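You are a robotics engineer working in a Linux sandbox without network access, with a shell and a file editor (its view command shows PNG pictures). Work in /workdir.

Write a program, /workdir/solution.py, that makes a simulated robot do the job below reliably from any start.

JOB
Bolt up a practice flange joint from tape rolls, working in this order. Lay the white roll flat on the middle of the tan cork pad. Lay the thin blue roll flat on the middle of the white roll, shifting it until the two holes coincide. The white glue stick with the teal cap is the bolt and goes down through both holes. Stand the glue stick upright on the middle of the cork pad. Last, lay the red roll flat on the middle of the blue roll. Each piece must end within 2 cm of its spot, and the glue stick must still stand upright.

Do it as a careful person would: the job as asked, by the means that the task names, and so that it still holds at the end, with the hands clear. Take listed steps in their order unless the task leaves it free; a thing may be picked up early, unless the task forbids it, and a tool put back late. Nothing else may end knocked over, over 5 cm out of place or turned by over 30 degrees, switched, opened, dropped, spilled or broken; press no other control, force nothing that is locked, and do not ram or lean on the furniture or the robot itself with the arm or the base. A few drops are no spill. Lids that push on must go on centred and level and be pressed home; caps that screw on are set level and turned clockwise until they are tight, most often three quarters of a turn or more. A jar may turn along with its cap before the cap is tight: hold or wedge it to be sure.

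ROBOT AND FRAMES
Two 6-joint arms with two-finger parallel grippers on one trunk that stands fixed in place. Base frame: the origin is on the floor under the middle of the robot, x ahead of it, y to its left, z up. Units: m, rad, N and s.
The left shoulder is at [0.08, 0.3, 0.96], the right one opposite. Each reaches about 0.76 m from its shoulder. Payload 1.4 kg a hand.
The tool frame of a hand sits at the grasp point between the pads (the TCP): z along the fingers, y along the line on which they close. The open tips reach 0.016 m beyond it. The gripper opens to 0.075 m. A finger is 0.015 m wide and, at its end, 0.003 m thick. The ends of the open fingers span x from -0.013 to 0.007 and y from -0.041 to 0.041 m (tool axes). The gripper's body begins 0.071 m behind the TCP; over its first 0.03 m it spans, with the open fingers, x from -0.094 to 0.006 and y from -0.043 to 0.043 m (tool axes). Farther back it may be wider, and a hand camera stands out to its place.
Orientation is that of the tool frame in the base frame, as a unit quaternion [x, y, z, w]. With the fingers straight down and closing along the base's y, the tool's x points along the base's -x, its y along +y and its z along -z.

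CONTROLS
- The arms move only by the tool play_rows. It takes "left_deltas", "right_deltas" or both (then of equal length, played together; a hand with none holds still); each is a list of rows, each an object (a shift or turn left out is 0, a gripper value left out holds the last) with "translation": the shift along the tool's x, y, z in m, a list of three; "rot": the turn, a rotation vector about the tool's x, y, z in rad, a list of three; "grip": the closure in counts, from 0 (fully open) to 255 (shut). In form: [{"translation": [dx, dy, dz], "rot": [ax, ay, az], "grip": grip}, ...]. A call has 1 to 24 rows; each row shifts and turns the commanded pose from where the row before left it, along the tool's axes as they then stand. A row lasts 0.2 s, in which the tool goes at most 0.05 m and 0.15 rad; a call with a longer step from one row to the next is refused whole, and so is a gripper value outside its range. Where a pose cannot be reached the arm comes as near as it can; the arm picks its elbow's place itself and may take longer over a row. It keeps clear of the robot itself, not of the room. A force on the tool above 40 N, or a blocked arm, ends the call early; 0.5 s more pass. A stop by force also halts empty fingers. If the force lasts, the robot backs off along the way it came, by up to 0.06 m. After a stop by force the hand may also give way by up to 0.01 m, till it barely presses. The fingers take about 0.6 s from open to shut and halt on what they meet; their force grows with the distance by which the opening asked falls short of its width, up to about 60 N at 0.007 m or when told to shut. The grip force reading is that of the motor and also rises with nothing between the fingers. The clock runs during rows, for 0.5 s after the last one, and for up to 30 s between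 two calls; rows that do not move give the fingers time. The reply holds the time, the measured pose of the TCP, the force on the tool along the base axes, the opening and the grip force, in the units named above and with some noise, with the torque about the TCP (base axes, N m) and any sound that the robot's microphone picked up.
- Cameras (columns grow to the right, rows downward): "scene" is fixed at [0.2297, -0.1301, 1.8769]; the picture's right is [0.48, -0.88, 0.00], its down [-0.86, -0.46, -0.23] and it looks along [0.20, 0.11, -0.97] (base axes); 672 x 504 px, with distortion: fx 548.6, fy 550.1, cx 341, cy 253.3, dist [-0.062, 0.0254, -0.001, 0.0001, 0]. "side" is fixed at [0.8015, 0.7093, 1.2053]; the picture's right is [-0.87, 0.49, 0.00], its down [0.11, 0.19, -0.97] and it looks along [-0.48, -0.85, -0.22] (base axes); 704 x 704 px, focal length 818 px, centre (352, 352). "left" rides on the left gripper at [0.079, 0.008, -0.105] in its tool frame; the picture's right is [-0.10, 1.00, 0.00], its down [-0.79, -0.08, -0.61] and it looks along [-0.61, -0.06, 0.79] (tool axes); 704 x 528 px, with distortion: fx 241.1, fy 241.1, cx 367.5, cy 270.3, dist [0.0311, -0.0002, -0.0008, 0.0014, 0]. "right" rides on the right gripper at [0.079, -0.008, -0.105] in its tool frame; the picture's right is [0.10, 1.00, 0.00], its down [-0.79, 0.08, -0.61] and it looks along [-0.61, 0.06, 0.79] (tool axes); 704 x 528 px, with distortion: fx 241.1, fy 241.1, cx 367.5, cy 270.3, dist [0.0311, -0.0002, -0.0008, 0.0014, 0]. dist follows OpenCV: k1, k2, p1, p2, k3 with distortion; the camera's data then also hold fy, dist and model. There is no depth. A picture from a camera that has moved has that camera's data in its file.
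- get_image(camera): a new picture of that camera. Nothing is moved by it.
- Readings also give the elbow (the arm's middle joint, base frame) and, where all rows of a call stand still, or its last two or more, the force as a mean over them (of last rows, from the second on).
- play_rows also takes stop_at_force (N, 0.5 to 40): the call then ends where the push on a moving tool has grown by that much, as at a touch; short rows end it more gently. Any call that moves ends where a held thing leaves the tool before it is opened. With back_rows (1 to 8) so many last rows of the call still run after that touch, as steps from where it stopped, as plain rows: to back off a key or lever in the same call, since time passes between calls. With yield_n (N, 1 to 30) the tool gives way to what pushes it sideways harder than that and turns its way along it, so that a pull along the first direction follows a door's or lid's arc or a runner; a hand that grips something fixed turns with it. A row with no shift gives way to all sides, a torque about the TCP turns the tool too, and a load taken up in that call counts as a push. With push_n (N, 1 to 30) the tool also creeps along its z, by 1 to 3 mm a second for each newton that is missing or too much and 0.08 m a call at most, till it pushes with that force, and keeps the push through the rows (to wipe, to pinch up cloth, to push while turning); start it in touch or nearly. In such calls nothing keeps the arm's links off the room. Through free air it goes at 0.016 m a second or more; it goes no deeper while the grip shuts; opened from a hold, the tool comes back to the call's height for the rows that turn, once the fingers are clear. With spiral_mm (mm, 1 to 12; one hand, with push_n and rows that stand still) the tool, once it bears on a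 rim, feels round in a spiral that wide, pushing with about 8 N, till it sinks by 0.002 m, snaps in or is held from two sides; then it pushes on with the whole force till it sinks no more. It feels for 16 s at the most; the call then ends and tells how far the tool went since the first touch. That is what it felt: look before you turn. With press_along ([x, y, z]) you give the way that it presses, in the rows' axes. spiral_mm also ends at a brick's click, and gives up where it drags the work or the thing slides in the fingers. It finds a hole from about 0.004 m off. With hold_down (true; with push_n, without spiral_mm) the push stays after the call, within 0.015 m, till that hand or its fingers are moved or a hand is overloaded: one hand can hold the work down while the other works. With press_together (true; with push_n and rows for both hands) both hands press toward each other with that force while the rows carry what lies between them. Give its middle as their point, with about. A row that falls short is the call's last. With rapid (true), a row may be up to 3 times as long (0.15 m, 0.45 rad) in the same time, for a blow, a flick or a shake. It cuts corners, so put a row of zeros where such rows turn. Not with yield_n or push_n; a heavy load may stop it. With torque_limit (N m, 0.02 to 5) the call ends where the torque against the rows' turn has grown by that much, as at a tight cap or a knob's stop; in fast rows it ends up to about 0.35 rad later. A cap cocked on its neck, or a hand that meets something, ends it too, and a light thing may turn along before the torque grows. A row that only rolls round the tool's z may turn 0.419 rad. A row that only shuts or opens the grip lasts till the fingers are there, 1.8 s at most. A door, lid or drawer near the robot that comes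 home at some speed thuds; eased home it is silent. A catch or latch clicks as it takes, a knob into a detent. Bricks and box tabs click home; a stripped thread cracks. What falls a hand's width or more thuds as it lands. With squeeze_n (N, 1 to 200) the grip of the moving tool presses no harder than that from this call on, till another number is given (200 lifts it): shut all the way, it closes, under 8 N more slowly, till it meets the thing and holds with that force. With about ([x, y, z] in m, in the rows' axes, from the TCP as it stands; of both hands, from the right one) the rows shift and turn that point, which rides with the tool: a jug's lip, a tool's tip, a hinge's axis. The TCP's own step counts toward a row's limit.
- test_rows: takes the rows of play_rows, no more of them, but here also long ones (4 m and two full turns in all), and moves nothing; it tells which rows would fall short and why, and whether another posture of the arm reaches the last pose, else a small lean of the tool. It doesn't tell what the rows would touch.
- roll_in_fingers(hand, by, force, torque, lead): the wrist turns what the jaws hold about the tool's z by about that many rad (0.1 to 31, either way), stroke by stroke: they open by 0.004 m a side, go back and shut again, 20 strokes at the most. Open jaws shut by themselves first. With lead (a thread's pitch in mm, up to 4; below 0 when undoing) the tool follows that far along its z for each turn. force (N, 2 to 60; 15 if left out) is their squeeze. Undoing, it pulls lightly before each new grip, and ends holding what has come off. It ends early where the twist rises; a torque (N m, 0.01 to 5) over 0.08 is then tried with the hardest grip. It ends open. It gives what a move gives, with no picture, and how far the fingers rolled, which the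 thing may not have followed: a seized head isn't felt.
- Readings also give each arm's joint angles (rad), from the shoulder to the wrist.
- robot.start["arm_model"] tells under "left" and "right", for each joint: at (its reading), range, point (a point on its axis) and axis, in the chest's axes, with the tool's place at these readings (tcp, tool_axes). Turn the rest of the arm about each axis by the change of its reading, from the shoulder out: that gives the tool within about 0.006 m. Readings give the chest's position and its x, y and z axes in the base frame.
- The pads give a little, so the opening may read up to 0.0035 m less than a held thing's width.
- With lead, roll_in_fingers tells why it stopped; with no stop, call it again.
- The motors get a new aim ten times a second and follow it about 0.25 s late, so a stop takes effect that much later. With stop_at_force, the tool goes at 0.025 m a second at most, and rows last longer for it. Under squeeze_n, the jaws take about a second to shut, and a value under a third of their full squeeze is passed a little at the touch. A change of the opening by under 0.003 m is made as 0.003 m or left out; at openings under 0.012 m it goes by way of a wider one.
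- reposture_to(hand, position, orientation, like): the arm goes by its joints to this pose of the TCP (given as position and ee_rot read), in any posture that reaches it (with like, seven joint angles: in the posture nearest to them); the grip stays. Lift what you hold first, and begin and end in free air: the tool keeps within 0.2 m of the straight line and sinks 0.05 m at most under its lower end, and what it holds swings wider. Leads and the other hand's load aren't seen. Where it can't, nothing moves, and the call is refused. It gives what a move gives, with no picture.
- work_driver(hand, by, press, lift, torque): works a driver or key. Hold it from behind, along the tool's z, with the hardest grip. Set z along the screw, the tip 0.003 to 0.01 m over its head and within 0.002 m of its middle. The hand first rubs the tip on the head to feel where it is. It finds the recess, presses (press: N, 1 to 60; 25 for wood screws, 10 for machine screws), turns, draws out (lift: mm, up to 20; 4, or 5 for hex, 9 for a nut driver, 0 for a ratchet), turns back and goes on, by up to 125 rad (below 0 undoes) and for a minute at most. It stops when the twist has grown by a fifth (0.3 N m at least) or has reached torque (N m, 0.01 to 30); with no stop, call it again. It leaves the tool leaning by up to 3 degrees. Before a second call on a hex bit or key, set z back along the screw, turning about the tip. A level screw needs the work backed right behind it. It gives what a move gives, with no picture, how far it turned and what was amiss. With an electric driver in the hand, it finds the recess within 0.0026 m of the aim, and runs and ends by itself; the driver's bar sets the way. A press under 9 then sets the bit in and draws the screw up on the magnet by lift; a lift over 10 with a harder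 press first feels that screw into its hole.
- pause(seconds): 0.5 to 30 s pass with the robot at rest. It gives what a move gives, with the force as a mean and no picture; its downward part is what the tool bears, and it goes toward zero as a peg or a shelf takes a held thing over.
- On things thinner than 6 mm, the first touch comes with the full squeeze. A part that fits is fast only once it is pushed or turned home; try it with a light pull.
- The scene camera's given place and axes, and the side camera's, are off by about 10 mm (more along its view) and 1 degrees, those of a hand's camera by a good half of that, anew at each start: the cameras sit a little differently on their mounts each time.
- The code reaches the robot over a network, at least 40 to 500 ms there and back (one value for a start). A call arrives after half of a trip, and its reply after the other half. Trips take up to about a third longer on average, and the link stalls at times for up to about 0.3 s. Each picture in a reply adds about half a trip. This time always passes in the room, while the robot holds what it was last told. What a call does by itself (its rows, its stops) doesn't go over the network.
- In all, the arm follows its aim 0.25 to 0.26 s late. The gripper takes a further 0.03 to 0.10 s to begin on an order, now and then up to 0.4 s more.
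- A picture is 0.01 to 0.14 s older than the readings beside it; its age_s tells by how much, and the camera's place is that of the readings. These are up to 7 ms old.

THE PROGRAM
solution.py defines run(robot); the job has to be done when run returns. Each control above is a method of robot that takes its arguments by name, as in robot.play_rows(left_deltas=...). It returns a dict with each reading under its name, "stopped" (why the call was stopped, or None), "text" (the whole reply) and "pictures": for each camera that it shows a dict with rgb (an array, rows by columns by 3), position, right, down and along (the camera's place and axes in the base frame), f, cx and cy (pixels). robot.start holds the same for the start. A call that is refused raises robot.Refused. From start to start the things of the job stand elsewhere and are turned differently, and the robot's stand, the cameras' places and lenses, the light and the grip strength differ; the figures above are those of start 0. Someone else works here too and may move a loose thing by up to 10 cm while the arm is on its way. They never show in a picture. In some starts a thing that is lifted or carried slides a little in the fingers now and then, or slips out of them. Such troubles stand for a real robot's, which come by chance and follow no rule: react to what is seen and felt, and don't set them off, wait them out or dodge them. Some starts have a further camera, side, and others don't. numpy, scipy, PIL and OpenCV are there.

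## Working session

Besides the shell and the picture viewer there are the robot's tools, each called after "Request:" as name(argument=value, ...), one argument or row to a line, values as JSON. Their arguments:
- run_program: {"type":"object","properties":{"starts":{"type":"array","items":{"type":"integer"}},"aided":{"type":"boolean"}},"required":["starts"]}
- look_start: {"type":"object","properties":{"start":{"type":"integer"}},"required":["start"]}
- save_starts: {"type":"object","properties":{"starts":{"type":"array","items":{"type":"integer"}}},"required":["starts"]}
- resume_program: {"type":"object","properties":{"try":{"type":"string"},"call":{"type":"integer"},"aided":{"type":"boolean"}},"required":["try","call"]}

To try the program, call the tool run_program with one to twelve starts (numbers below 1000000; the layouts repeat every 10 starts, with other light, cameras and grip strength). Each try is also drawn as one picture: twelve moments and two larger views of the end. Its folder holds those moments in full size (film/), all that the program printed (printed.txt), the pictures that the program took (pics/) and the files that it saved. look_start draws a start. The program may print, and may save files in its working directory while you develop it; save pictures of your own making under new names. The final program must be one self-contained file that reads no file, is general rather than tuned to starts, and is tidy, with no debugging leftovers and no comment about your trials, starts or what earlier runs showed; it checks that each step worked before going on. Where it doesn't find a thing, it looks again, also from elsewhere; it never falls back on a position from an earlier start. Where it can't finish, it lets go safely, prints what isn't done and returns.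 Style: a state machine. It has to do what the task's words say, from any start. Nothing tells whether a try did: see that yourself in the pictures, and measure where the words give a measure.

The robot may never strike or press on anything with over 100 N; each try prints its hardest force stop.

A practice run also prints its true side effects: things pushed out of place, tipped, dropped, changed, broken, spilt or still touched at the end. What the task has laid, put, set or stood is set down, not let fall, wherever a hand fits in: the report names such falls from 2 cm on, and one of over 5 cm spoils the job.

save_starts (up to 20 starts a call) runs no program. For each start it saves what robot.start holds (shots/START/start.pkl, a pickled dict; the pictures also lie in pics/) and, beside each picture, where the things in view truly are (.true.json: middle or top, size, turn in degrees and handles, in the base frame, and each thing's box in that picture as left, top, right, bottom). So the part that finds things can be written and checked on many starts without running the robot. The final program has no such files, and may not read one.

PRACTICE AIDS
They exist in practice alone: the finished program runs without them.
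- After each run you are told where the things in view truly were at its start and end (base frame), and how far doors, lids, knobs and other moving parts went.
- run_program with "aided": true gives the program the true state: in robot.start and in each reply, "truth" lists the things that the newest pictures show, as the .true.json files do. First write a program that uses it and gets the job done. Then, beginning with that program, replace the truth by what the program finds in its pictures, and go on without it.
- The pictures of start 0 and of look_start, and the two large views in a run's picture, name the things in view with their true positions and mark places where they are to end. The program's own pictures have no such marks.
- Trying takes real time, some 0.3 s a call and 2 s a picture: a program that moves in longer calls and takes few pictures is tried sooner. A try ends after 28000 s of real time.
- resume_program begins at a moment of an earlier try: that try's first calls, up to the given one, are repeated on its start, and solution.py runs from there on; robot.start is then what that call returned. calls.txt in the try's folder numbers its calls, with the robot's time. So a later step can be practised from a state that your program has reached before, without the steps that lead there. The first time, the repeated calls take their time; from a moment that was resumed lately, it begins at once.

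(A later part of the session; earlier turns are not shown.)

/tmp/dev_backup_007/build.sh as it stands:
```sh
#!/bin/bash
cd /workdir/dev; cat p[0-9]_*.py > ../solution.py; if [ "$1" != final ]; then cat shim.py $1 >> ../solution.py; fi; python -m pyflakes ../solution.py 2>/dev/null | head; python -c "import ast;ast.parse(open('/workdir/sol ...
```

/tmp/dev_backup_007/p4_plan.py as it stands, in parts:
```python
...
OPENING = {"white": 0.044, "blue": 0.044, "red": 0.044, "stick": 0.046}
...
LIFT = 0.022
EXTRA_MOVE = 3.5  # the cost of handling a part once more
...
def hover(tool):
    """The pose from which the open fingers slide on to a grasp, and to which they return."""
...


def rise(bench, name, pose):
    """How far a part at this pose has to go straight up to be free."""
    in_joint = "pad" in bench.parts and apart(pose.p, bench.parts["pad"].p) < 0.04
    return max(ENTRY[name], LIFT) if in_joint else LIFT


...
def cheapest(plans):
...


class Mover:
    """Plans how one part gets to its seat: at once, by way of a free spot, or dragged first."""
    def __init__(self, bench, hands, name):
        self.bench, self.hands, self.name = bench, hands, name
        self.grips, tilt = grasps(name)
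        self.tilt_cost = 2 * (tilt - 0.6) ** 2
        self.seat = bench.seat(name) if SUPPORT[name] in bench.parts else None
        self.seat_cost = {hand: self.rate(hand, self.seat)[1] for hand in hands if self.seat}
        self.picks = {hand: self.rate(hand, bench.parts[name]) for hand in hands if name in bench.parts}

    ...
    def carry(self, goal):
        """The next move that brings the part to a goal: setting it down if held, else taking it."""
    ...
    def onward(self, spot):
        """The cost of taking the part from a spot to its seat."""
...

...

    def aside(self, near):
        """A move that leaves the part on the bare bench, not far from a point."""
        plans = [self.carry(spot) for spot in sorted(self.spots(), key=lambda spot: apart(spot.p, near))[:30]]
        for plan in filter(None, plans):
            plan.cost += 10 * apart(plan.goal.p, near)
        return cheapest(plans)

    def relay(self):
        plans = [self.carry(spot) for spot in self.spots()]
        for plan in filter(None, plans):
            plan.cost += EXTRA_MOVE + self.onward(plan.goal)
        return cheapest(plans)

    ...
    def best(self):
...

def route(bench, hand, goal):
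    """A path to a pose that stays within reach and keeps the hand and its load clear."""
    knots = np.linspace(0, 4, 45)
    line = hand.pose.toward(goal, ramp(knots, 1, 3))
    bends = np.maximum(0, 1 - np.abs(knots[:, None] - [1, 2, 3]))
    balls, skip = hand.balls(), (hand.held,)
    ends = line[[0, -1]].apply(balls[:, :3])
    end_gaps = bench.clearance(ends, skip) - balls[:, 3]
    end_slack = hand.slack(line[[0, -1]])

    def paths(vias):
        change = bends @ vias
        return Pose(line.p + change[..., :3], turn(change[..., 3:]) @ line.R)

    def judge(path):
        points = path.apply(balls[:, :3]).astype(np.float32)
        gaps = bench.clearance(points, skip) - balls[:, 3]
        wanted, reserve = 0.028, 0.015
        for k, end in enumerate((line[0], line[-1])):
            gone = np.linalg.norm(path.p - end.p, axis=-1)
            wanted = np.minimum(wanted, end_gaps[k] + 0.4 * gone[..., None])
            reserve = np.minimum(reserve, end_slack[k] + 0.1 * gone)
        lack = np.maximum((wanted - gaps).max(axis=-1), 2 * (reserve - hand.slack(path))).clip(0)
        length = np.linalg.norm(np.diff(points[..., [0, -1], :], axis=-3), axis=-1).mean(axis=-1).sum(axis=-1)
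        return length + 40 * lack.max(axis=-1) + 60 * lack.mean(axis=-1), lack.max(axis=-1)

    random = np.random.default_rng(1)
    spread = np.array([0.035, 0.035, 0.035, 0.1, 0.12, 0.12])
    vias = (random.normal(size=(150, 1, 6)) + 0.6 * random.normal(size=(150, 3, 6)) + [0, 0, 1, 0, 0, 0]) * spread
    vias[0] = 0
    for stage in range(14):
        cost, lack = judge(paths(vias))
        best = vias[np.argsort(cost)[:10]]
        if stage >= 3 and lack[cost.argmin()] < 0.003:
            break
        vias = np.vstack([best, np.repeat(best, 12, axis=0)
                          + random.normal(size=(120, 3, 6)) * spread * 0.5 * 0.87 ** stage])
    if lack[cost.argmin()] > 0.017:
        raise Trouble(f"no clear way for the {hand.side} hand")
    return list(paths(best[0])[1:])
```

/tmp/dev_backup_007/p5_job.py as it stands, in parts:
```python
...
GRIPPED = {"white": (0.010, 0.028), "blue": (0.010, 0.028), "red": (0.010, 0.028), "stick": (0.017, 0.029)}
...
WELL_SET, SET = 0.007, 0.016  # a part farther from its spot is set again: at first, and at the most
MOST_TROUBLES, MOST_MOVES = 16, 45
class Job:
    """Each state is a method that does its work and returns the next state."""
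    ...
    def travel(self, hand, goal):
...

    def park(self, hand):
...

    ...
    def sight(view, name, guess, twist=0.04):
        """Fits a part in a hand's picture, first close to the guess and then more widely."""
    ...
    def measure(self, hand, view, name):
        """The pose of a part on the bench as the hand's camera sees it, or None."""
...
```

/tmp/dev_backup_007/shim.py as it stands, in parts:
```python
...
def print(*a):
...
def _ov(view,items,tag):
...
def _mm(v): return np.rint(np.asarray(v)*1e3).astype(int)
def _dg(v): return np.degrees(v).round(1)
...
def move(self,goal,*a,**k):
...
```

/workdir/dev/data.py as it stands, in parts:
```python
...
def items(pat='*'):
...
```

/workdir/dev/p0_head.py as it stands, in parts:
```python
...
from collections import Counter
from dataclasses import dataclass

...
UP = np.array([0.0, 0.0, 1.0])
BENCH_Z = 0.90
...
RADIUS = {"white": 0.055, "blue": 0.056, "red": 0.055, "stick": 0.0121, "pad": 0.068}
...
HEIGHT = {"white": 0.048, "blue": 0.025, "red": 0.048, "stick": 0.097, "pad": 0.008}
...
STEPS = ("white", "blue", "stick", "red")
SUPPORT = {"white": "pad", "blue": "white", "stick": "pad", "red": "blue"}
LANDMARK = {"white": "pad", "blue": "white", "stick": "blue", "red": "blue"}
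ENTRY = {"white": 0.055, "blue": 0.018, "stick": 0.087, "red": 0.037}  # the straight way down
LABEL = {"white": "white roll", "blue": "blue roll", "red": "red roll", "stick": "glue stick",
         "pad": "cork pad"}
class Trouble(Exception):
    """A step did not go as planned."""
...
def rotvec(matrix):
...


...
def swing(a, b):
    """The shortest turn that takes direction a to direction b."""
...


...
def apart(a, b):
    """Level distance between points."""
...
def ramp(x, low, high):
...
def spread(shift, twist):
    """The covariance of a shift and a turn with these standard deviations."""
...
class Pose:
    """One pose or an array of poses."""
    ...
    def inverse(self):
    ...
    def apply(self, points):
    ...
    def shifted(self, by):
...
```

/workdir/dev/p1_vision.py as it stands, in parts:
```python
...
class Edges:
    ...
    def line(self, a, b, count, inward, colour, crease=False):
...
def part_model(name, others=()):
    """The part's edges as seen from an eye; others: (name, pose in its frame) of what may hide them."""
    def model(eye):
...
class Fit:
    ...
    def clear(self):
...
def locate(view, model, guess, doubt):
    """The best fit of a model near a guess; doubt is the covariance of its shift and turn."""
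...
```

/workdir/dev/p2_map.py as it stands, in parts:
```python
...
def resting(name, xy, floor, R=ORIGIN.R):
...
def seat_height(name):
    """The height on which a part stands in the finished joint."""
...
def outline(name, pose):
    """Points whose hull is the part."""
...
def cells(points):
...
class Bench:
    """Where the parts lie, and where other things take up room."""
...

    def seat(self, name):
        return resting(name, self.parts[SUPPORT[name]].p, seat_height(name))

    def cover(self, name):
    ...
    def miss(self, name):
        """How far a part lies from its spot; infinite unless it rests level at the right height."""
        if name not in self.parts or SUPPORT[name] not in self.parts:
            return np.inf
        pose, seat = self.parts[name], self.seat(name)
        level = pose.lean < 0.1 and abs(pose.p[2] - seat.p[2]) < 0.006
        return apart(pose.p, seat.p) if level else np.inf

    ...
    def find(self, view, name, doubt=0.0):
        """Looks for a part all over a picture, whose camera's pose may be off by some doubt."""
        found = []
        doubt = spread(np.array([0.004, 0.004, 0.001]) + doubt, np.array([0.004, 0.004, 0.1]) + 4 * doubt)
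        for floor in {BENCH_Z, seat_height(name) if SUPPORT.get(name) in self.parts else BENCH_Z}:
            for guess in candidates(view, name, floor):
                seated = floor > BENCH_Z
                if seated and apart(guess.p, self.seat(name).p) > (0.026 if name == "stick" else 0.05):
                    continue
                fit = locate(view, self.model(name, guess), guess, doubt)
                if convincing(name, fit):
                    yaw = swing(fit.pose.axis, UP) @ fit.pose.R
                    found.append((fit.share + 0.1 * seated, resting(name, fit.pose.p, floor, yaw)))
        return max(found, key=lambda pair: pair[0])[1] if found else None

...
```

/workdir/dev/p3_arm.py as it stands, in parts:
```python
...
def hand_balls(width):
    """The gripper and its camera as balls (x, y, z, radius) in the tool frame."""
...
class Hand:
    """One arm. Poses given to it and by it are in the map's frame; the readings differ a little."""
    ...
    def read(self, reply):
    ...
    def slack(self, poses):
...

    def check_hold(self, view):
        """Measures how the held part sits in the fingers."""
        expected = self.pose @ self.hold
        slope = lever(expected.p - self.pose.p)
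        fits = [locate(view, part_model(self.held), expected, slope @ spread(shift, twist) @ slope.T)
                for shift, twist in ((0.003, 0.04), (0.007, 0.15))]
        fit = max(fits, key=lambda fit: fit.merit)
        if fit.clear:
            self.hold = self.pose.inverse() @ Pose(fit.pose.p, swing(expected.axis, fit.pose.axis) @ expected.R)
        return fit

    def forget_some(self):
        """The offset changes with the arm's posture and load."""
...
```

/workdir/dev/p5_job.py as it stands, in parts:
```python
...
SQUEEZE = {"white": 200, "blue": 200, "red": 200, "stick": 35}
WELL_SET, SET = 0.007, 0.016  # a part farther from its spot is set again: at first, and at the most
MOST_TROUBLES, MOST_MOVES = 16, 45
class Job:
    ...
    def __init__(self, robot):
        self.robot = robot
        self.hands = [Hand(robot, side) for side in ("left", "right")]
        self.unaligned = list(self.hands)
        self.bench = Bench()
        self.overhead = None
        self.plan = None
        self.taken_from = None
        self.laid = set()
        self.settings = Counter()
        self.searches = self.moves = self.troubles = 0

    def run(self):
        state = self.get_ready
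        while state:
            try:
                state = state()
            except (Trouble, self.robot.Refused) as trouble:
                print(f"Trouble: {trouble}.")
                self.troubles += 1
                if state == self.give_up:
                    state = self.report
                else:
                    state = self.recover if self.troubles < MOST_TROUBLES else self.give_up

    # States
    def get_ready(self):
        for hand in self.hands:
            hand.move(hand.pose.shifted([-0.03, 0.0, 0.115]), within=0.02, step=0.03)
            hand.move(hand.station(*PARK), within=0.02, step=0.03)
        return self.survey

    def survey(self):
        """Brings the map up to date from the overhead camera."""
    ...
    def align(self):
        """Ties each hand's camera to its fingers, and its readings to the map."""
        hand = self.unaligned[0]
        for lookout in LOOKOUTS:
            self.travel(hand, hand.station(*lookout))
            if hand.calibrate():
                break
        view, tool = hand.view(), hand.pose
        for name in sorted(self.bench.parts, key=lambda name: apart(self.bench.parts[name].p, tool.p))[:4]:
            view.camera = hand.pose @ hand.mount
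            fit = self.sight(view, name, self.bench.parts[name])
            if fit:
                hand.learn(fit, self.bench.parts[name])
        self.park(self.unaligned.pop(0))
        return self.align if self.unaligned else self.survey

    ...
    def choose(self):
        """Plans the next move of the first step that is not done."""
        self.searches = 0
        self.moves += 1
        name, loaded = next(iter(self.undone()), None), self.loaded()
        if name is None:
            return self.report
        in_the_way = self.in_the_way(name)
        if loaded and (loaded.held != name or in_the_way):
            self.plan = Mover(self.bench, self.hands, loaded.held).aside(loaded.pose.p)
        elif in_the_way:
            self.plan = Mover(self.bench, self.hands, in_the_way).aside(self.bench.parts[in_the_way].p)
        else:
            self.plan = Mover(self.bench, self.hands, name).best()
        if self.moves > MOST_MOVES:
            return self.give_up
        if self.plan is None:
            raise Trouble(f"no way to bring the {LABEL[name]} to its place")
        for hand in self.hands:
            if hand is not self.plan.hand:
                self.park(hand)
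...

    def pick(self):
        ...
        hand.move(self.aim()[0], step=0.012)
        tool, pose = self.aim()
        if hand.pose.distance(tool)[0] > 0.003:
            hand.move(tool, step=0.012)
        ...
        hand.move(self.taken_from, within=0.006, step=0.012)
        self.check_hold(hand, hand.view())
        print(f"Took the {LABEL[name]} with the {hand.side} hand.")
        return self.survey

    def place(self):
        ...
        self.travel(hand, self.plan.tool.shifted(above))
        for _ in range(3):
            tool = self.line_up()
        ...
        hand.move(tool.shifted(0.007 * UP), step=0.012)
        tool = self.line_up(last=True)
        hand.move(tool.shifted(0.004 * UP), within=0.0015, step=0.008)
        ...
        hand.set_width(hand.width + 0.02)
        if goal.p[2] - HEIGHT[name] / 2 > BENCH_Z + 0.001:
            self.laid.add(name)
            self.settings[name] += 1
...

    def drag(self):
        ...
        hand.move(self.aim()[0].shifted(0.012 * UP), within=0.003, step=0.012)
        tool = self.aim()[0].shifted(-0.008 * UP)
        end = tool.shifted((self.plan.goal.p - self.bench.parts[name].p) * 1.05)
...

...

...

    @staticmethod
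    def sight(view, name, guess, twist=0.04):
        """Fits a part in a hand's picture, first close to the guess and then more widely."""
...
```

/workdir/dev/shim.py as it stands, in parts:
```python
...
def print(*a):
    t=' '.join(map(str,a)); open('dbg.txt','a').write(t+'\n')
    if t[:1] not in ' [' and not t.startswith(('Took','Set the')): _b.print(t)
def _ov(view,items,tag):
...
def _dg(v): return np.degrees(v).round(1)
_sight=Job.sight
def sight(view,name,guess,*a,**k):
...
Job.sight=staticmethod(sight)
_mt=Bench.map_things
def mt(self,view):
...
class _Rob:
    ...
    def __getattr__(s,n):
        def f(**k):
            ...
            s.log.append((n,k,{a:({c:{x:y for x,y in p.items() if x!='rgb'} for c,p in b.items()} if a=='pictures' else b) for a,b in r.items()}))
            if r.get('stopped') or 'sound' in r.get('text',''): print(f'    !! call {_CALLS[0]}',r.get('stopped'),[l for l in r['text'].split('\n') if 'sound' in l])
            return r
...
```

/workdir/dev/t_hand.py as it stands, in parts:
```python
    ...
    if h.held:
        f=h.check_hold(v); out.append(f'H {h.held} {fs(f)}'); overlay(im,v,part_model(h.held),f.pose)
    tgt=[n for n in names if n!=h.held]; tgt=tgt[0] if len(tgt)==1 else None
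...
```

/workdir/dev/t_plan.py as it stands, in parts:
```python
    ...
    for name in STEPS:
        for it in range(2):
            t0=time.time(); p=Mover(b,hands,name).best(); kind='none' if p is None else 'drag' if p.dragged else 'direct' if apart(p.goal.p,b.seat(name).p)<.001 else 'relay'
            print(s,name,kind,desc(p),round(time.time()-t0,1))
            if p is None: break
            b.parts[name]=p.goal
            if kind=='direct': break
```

View /workdir/m.png

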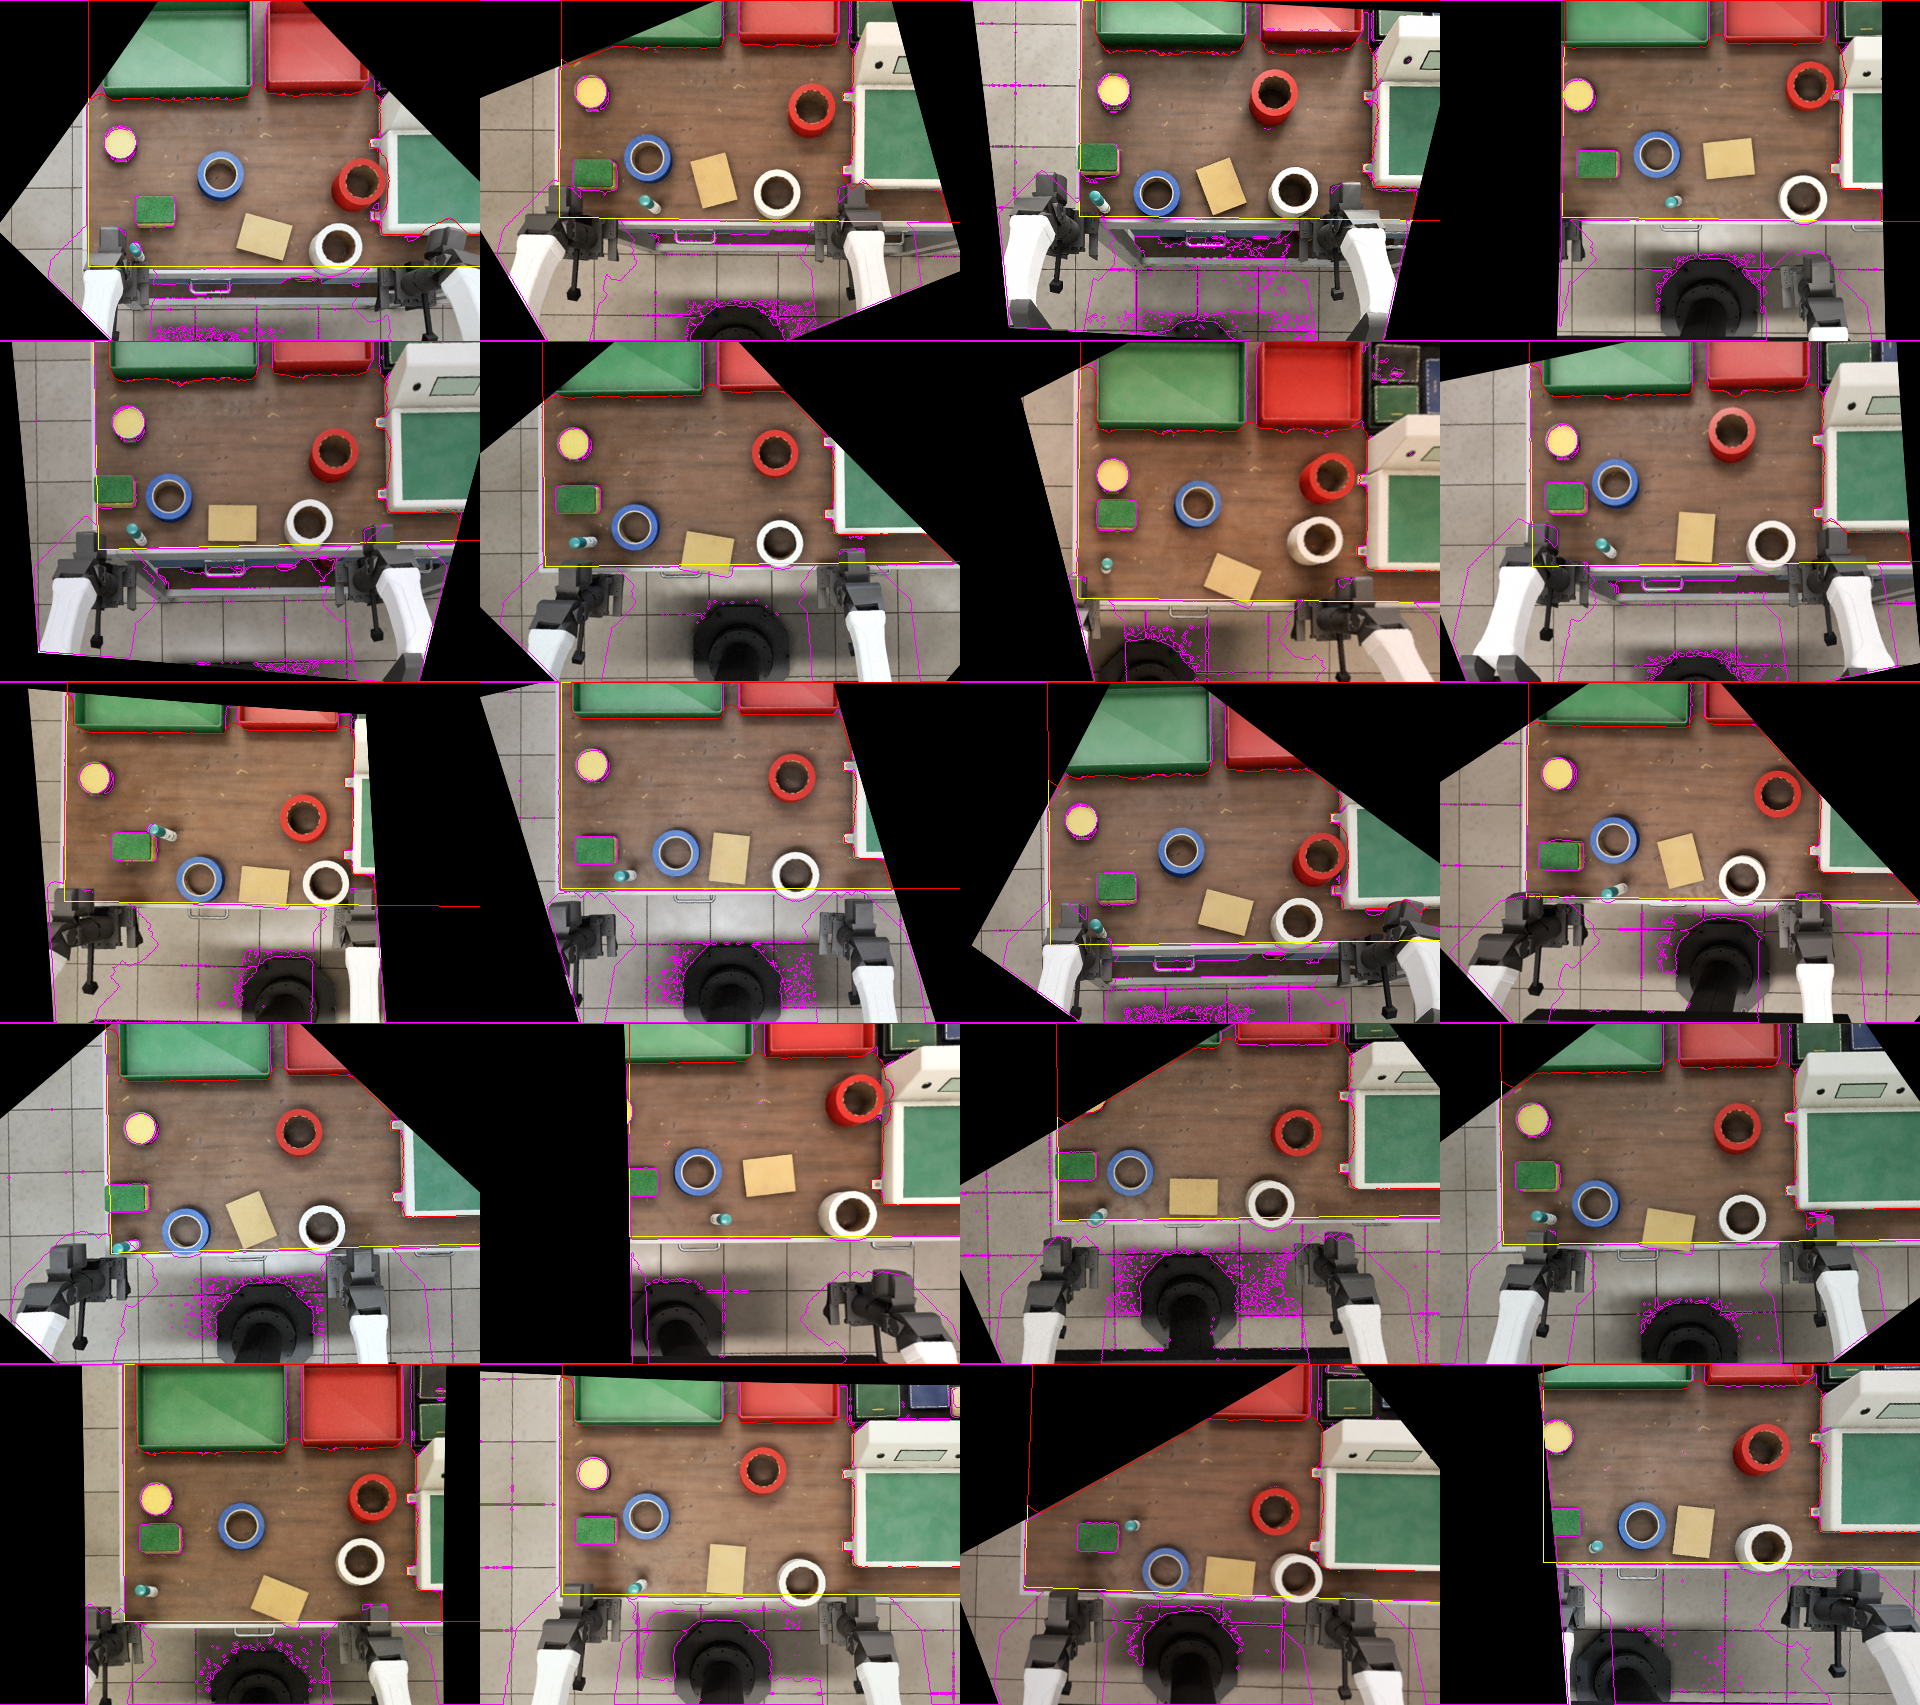

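```bash
cd /workdir/dev; python - <<'E'
s=open('p3_arm.py').read()
s=s.replace('''    def check_hold(self, view):''','''    def check_hold(self, view, bench):''')
s=s.replace('''        fits = [locate(view, part_model(self.held), expected, slope @ spread(shift, twist) @ slope.T)''','''        fits = [locate(view, bench.model(self.held, expected), expected, slope @ spread(shift, twist) @ slope.T)''')
open('p3_arm.py','w').write(s)
s=open('t_hand.py').read().replace('h.check_hold(v)','h.check_hold(v,b)'); open('t_hand.py','w').write(s)
E
export OMP_NUM_THREADS=1 OPENBLAS_NUM_THREADS=1; (python t_plan.py 100 101 102 103 104 > /tmp/a.txt & python t_plan.py 105 106 107 108 109 > /tmp/b.txt; wait); cat /tmp/a.txt /tmp/b.txt
```

```text
100 white direct r cost 0.00 tilt 35 off -2 roll 0 slack 184 goal [ 0.468 -0.044] 0.2
100 blue direct l cost 1.02 tilt 44 off 14 roll 0 slack 40 goal [ 0.468 -0.044] 0.1
100 stick direct l cost 1.10 tilt 50 off 1 roll 0 slack 163 goal [ 0.468 -0.044] 0.1
100 red direct r cost 0.49 tilt 38 off 2 roll 0 slack 75 goal [ 0.468 -0.044] 0.1
101 white direct r cost 0.28 tilt 53 off 2 roll 0 slack 146 goal [0.591 0.01 ] 0.2
101 blue direct l cost 2.11 tilt 50 off 27 roll 0 slack 34 goal [0.591 0.01 ] 0.1
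101 stick direct l cost 1.83 tilt 60 off -2 roll 0 slack 180 goal [0.591 0.01 ] 0.1
101 red drag r cost 9.04 tilt 62 off -12 roll 26 slack 32 goal [ 0.714 -0.222] 2.5
101 red direct r cost 1.56 tilt 59 off 9 roll 0 slack 42 goal [0.591 0.01 ] 0.1
102 white direct r cost 0.07 tilt 44 off 1 roll 0 slack 130 goal [ 0.571 -0.055] 0.1
102 blue direct r cost 1.39 tilt 50 off 11 roll 0 slack 39 goal [ 0.571 -0.055] 0.2
102 stick direct l cost 2.01 tilt 65 off -2 roll 0 slack 170 goal [ 0.571 -0.055] 0.1
102 red drag r cost 8.76 tilt 58 off -12 roll 58 slack 23 goal [ 0.679 -0.174] 3.0
102 red direct r cost 0.77 tilt 53 off -13 roll 0 slack 45 goal [ 0.571 -0.055] 0.1
103 white direct r cost 0.29 tilt 53 off -2 roll 0 slack 171 goal [ 0.645 -0.107] 0.1
103 blue drag l cost 10.72 tilt 46 off 0 roll 0 slack 40 goal [0.579 0.095] 1.2
103 blue direct r cost 2.80 tilt 53 off 4 roll 0 slack 29 goal [ 0.645 -0.107] 0.2
103 stick direct r cost 1.92 tilt 65 off 1 roll 0 slack 118 goal [ 0.645 -0.107] 0.1
103 red drag r cost 14.91 tilt 70 off -12 roll 28 slack 7 goal [ 0.717 -0.281] 1.0
103 red direct r cost 1.57 tilt 59 off 9 roll 0 slack 43 goal [ 0.645 -0.107] 0.1
104 white direct r cost 0.34 tilt 53 off 2 roll 0 slack 127 goal [0.598 0.006] 0.1
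104 blue direct l cost 1.74 tilt 50 off -3 roll 0 slack 48 goal [0.598 0.006] 0.1
104 stick direct l cost 1.91 tilt 65 off 2 roll 0 slack 181 goal [0.598 0.006] 0.1
104 red drag r cost 8.87 tilt 56 off -24 roll 56 slack 40 goal [ 0.718 -0.229] 2.4
104 red direct r cost 1.69 tilt 59 off -12 roll 0 slack 40 goal [0.598 0.006] 0.1
105 white direct r cost 0.10 tilt 47 off 2 roll 0 slack 125 goal [0.525 0.032] 0.2
105 blue direct l cost 0.90 tilt 38 off -1 roll 0 slack 70 goal [0.525 0.032] 0.1
105 stick direct l cost 1.12 tilt 50 off 2 roll 0 slack 124 goal [0.525 0.032] 0.1
105 red drag r cost 8.72 tilt 58 off -12 roll 58 slack 27 goal [ 0.666 -0.138] 2.7
105 red direct r cost 0.76 tilt 53 off 6 roll 0 slack 48 goal [0.525 0.032] 0.1
106 white direct r cost 0.00 tilt 35 off -2 roll 0 slack 101 goal [ 0.45  -0.094] 0.1
106 blue direct l cost 1.83 tilt 53 off 14 roll 0 slack 40 goal [ 0.45  -0.094] 0.2
106 stick direct l cost 1.28 tilt 55 off 0 roll 0 slack 180 goal [ 0.45  -0.094] 0.1
106 red direct r cost 0.78 tilt 53 off 12 roll 0 slack 45 goal [ 0.45  -0.094] 0.1
107 white direct r cost 0.10 tilt 47 off -2 roll 0 slack 152 goal [ 0.56  -0.017] 0.2
107 blue direct l cost 2.06 tilt 53 off -25 roll 0 slack 35 goal [ 0.56  -0.017] 0.1
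107 stick direct l cost 1.57 tilt 60 off -2 roll 0 slack 184 goal [ 0.56  -0.017] 0.1
107 red drag r cost 12.54 tilt 64 off 12 roll -64 slack 3 goal [ 0.695 -0.16 ] 2.4
107 red direct r cost 1.10 tilt 56 off -14 roll 0 slack 40 goal [ 0.56  -0.017] 0.1
108 white direct r cost 0.02 tilt 38 off 0 roll 0 slack 105 goal [ 0.541 -0.063] 0.1
108 blue direct l cost 1.36 tilt 50 off -2 roll 0 slack 124 goal [ 0.541 -0.063] 0.2
108 stick direct l cost 1.77 tilt 60 off 2 roll 0 slack 64 goal [ 0.541 -0.063] 0.1
108 red direct r cost 1.28 tilt 56 off 14 roll 0 slack 35 goal [ 0.541 -0.063] 0.1
109 white direct r cost 0.49 tilt 53 off 2 roll 0 slack 130 goal [ 0.62  -0.023] 0.1
109 blue direct l cost 4.59 tilt 53 off -33 roll 0 slack 65 goal [ 0.62  -0.023] 0.1
109 stick direct l cost 2.52 tilt 70 off -1 roll 0 slack 182 goal [ 0.62  -0.023] 0.1
109 red drag r cost 14.04 tilt 66 off -0 roll -66 slack 3 goal [ 0.695 -0.196] 2.3
109 red direct r cost 1.80 tilt 59 off 2 roll 0 slack 54 goal [ 0.62  -0.023] 0.1
```

```bash
cd /workdir/dev; python - <<'E'
s=open('p2_map.py').read()
s=s.replace('''    def seat(self, name):
        return resting(name, self.parts[SUPPORT[name]].p, seat_height(name))
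''','''    def without(self, name):
        bench = copy(self)
        bench.parts = {other: pose for other, pose in self.parts.items() if other != name}
        return bench

    def in_joint(self, pose):
        return "pad" in self.parts and apart(pose.p, self.parts["pad"].p) < 0.04

    def seat(self, name):
        """Where a part belongs: on its support, or where that is going to be."""
        support = self.parts.get(SUPPORT[name])
        return resting(name, (support if support and self.in_joint(support) else self.parts["pad"]).p, seat_height(name))
''')
s=s.replace('''        if name not in self.parts or SUPPORT[name] not in self.parts:
            return np.inf''','''        if name not in self.parts or "pad" not in self.parts:
            return np.inf''')
s=s.replace('''seat_height(name) if SUPPORT.get(name) in self.parts else BENCH_Z}''','''seat_height(name) if "pad" in self.parts else BENCH_Z}''')
open('p2_map.py','w').write(s)
s=open('p0_head.py').read()
s=s.replace('from dataclasses','from copy import copy\nfrom dataclasses')
open('p0_head.py','w').write(s)

s=open('p4_plan.py').read()
s=s.replace('''    in_joint = "pad" in bench.parts and apart(pose.p, bench.parts["pad"].p) < 0.04
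    return max(ENTRY[name], LIFT) if in_joint else LIFT''','''    return max(ENTRY[name], LIFT) if bench.in_joint(pose) else LIFT''')
s=s.replace('''bench.seat(name) if SUPPORT[name] in bench.parts else None''','''bench.seat(name) if "pad" in bench.parts else None''')
a=s.index('    def aside('); b=s.index('    def relay(')
s=s[:a]+'''    def aside(self, near, avoid=np.zeros((0, 3))):
        """A move that leaves the part on the bare bench, near a point and clear of some others."""
        spots = [spot for spot in self.spots() if np.all(apart(avoid, spot.p) > RADIUS[self.name] + 0.06)]
        plans = [self.carry(spot) for spot in sorted(spots, key=lambda spot: apart(spot.p, near))[:30]]
        for plan in filter(None, plans):
            plan.cost += 5 * apart(plan.goal.p, near) + min(self.onward(plan.goal), 2 * EXTRA_MOVE)
        return cheapest(plans)

'''+s[b:]
s=s.replace('''def route(bench''','''def next_move(bench, hands, name):
    """The best move toward seating a part; it may be to take a later part out of the hand's way."""
    plan = Mover(bench, hands, name).best()
    if name not in bench.parts or plan and plan.risk < 3:
        return plan
    for other in STEPS[STEPS.index(name) + 1:]:
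        if other in bench.parts and apart(bench.parts[other].p, bench.parts[name].p) < 0.25:
            free = Mover(bench.without(other), hands, name).best()
            if free and (plan is None or free.cost + 2 < plan.cost):
                balls = hand_balls(OPENING[name])[:, :3]
                needed = np.vstack([free.tool.apply(balls), hover(free.tool).apply(balls), outline(name, free.goal)])
                plan = Mover(bench, hands, other).aside(bench.parts[other].p, needed) or plan
                break
    return plan


def route(bench''')
s=s.replace("plan.risk < 3","plan.cost < 3.5")
s=s.replace('''    end_slack = hand.slack(line[[0, -1]])
''','''    end_slack = hand.slack(line[[0, -1]])

    def exposure(path):
        """How high the load travels, and how near to the bench's edge."""
        if not hand.held:
            return 0.0
        load = (path @ hand.hold).p
        return np.mean(3 * load[..., 2] + 0.6 * ramp(bench.edge_gap[cells(load)], 0.12, 0.0) ** 2, axis=-1)
''')
s=s.replace('''        return length + 40 * lack.max(axis=-1) + 60 * lack.mean(axis=-1), lack.max(axis=-1)''','''        return length + exposure(path) + 40 * lack.max(axis=-1) + 60 * lack.mean(axis=-1), lack.max(axis=-1)''')
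s=s.replace("if stage >= 3 and lack","if stage >= (8 if hand.held else 3) and lack")
open('p4_plan.py','w').write(s)

s=open('p5_job.py').read()
s=s.replace('''WELL_SET, SET = 0.007, 0.016''','''WELL_SET, SET = 0.010, 0.016''')
s=s.replace('''        self.laid = set()
''','''        self.laid = set()
        self.doubted = {}
''')
s=s.replace('''                if state == self.give_up:
                    state = self.report
                else:
                    state = self.recover if self.troubles < MOST_TROUBLES else self.give_up
''','''                state = self.recover if self.troubles < MOST_TROUBLES + 4 else self.report
''')
a=s.index('        view, tool = hand.view(), hand.pose\n'); b=s.index('        self.park(self.unaligned.pop(0))')
s=s[:a]+'''        hand.look(hand.view(), self.bench)
'''+s[b:]
s=s.replace('''self.plan = Mover(self.bench, self.hands, name).best()''','''self.plan = next_move(self.bench, self.hands, name)''')
s=s.replace('''        self.check_hold(hand, hand.view())
''','''        self.check_hold(hand, hand.view())
''')
s=s.replace('''        return self.survey

    def give_up(self):''','''        return self.survey if self.troubles < MOST_TROUBLES else self.give_up

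    def give_up(self):''')
a=s.index('    @staticmethod\n    def sight('); b=s.index('    @staticmethod\n    def touch_down')
s=s[:a]+'''    def measure(self, hand, view, name, insist):
        """A mapped part's pose as the hand's camera sees it.

        If it is not seen, the map counts; with insist, only once the overhead camera has confirmed it.
        """
        known, fit = self.bench.parts[name], hand.look(view, self.bench, name)
        if fit.clear:
            return fit.pose
        confirmed = name in self.doubted and apart(self.doubted[name].p, known.p) < 0.005
        if insist and fit.shown >= FEWEST_EDGES and not confirmed:
            self.doubted[name] = self.bench.parts.pop(name)
            hand.forget_some()
            raise Trouble(f"the {LABEL[name]} is not where it was")
        return known

    def aim(self, insist=True):
        """The planned tool pose, carried along with the part as it is seen, and the part's pose."""
        hand, name = self.plan.hand, self.plan.name
        known, pose = self.bench.parts[name], self.measure(hand, hand.view(), name, insist)
        tilted = swing(known.axis, pose.axis) if known.axis @ pose.axis < np.cos(0.07) else np.eye(3)
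        pose = Pose(pose.p, tilted @ known.R)
        return pose @ known.inverse() @ self.plan.tool, pose

    def home_in(self):
        """Goes to hover over the part. False if, seen from there, the plan is out of reach."""
        hand = self.plan.hand
        self.travel(hand, hover(self.plan.tool))
        tool, pose = self.aim()
        if hand.slack(tool) < -0.002:
            self.bench.parts[self.plan.name] = pose
            return False
        hand.move(hover(tool), within=0.004)
        return True

    def check_hold(self, hand, view):
        if not GRIPPED[hand.held][0] < hand.width < GRIPPED[hand.held][1]:
            raise Trouble(f"the {LABEL[hand.held]} is no longer held")
        hand.check_hold(view, self.bench)

    def line_up(self, insist=True):
        """The tool pose that stands the held part upright on its goal, as both are seen now."""
        hand, name, goal = self.plan.hand, self.plan.name, self.plan.goal
        view = hand.view()
        self.check_hold(hand, view)
        if self.bench.in_joint(goal):
            known = self.bench.parts[LANDMARK[name]]
            goal = goal.shifted(self.measure(hand, view, LANDMARK[name], insist).p - known.p)
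        else:
            hand.look(view, self.bench)
        R = swing(self.plan.tool.R @ hand.hold.axis, UP) @ self.plan.tool.R
        return Pose(goal.p - R @ hand.hold.p, R)

'''+s[b:]
s=s.replace('tool, pose = self.aim()\n        if hand.pose.distance','tool, pose = self.aim(insist=False)\n        if hand.pose.distance')
s=s.replace('self.line_up(last=True)','self.line_up(insist=False)')
s=s.replace('tool = self.aim()[0].shifted(-0.008 * UP)','tool = self.aim(insist=False)[0].shifted(-0.008 * UP)')
s=s.replace('''        if goal.p[2] - HEIGHT[name] / 2 > BENCH_Z + 0.001:
            self.laid''','''        if self.bench.in_joint(goal):
            self.laid''')
open('p5_job.py','w').write(s)

s=open('shim.py').read()
a=s.index('_sight=Job.sight'); b=s.index('_mt=Bench.map_things')
s=s[:a]+'''_look=Hand.look; _hs=Hand.sight; _ch=Hand.check_hold; _SEEN=[]; _DATA=[]
_fs=lambda f:f'{f.share:.2f}/{f.shown} s{f.surprise:.0f}'+('' if f.clear else ' **')
def hs(h,view,model,known):
    f=_hs(h,view,model,known); _SEEN.append((known,f)); return f
def look(h,view,bench,target=None):
    _SEEN.clear(); o=h.offset.copy(); f=_look(h,view,bench,target); view.camera=h.pose@h.mount
    S={[k for k,p in bench.parts.items() if p is kn][0]:ff for kn,ff in _SEEN}
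    n=_ov(view,[(k,ff.pose) for k,ff in S.items()],target or 'look')
    print(f'    ov{n}',' | '.join(('T ' if k==target else '')+k+' '+_fs(ff)+(f' {_mm(ff.pose.p-bench.parts[k].p)}' if k==target else '') for k,ff in S.items()),'do',_mm((h.offset-o)[:3]),_dg((h.offset-o)[3:]))
    return f
def ch(h,view,bench):
    e=h.pose@h.hold; f=_ch(h,view,bench); n=_ov(view,[(h.held,f.pose)],'held') if not f.clear or f.surprise>3 else ''
    print(f'    ov{n} held {h.held}',_fs(f),_mm(f.pose.p-e.p),_dg(rotvec(swing(e.axis,f.pose.axis))),'w',h.width); return f
Hand.sight=hs; Hand.look=look; Hand.check_hold=ch
'''+s[b:]
s=s.replace('''    if t[:1] not in ' [' and not t.startswith(('Took','Set the')): _b.print(t)''','''    if t[:1] not in ' [' and not t.startswith(('Took','Set the')) and _P.count(t)<2: _b.print(t[:110])
    _P.append(t)''').replace('_N=[0]','_N=[0]; _P=[]')
s=s.replace("'sound' in r.get('text','')","'heard' in r.get('text','')").replace("if 'sound' in l","if 'heard' in l")
open('shim.py','w').write(s)
s=open('t_plan.py').read()
s=s.replace("p=Mover(b,hands,name).best(); kind='none' if p is None else","p=next_move(b,hands,name); kind='none' if p is None else 'WAY '+p.name if p.name!=name else").replace("b.parts[name]=p.goal","b.parts[p.name]=p.goal").replace("range(2)","range(3)")
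open('t_plan.py','w').write(s)
E
./build.sh; export OMP_NUM_THREADS=1 OPENBLAS_NUM_THREADS=1; (python t_plan.py 103 > /tmp/a.txt & python t_plan.py 109 19 > /tmp/b.txt; wait); cat /tmp/a.txt /tmp/b.txt
```

```text
103 white direct r cost 0.29 tilt 53 off -2 roll 0 slack 171 goal [ 0.645 -0.107] 0.2
103 blue WAY stick r cost 1.74 tilt 50 off 1 roll 0 slack 57 goal [ 0.56 -0.18] 4.0
103 blue relay l cost 7.68 tilt 50 off -15 roll 0 slack 34 goal [0.6  0.06] 1.8
103 blue direct r cost 1.96 tilt 53 off 12 roll 0 slack 34 goal [ 0.645 -0.107] 0.2
103 stick direct r cost 1.92 tilt 65 off 2 roll 0 slack 173 goal [ 0.645 -0.107] 0.1
103 red drag r cost 14.91 tilt 70 off -12 roll 28 slack 7 goal [ 0.717 -0.281] 1.1
103 red direct r cost 1.57 tilt 59 off 9 roll 0 slack 43 goal [ 0.645 -0.107] 0.1
109 white direct r cost 0.49 tilt 53 off 2 roll 0 slack 130 goal [ 0.62  -0.023] 0.2
109 blue direct l cost 4.59 tilt 53 off -33 roll 0 slack 65 goal [ 0.62  -0.023] 0.4
109 stick direct l cost 2.52 tilt 70 off -1 roll 0 slack 182 goal [ 0.62  -0.023] 0.1
109 red drag r cost 14.04 tilt 66 off -0 roll -66 slack 3 goal [ 0.695 -0.196] 3.2
109 red direct r cost 1.80 tilt 59 off 2 roll 0 slack 54 goal [ 0.62  -0.023] 0.2
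19 white direct r cost 0.48 tilt 53 off 2 roll 0 slack 130 goal [ 0.619 -0.023] 0.1
19 blue direct l cost 4.49 tilt 53 off -33 roll 0 slack 65 goal [ 0.619 -0.023] 0.2
19 stick direct l cost 2.51 tilt 70 off -1 roll 0 slack 182 goal [ 0.619 -0.023] 0.1
19 red drag r cost 14.19 tilt 66 off -0 roll -66 slack 3 goal [ 0.695 -0.196] 2.1
19 red direct r cost 1.78 tilt 59 off 2 roll 0 slack 53 goal [ 0.619 -0.023] 0.2
```

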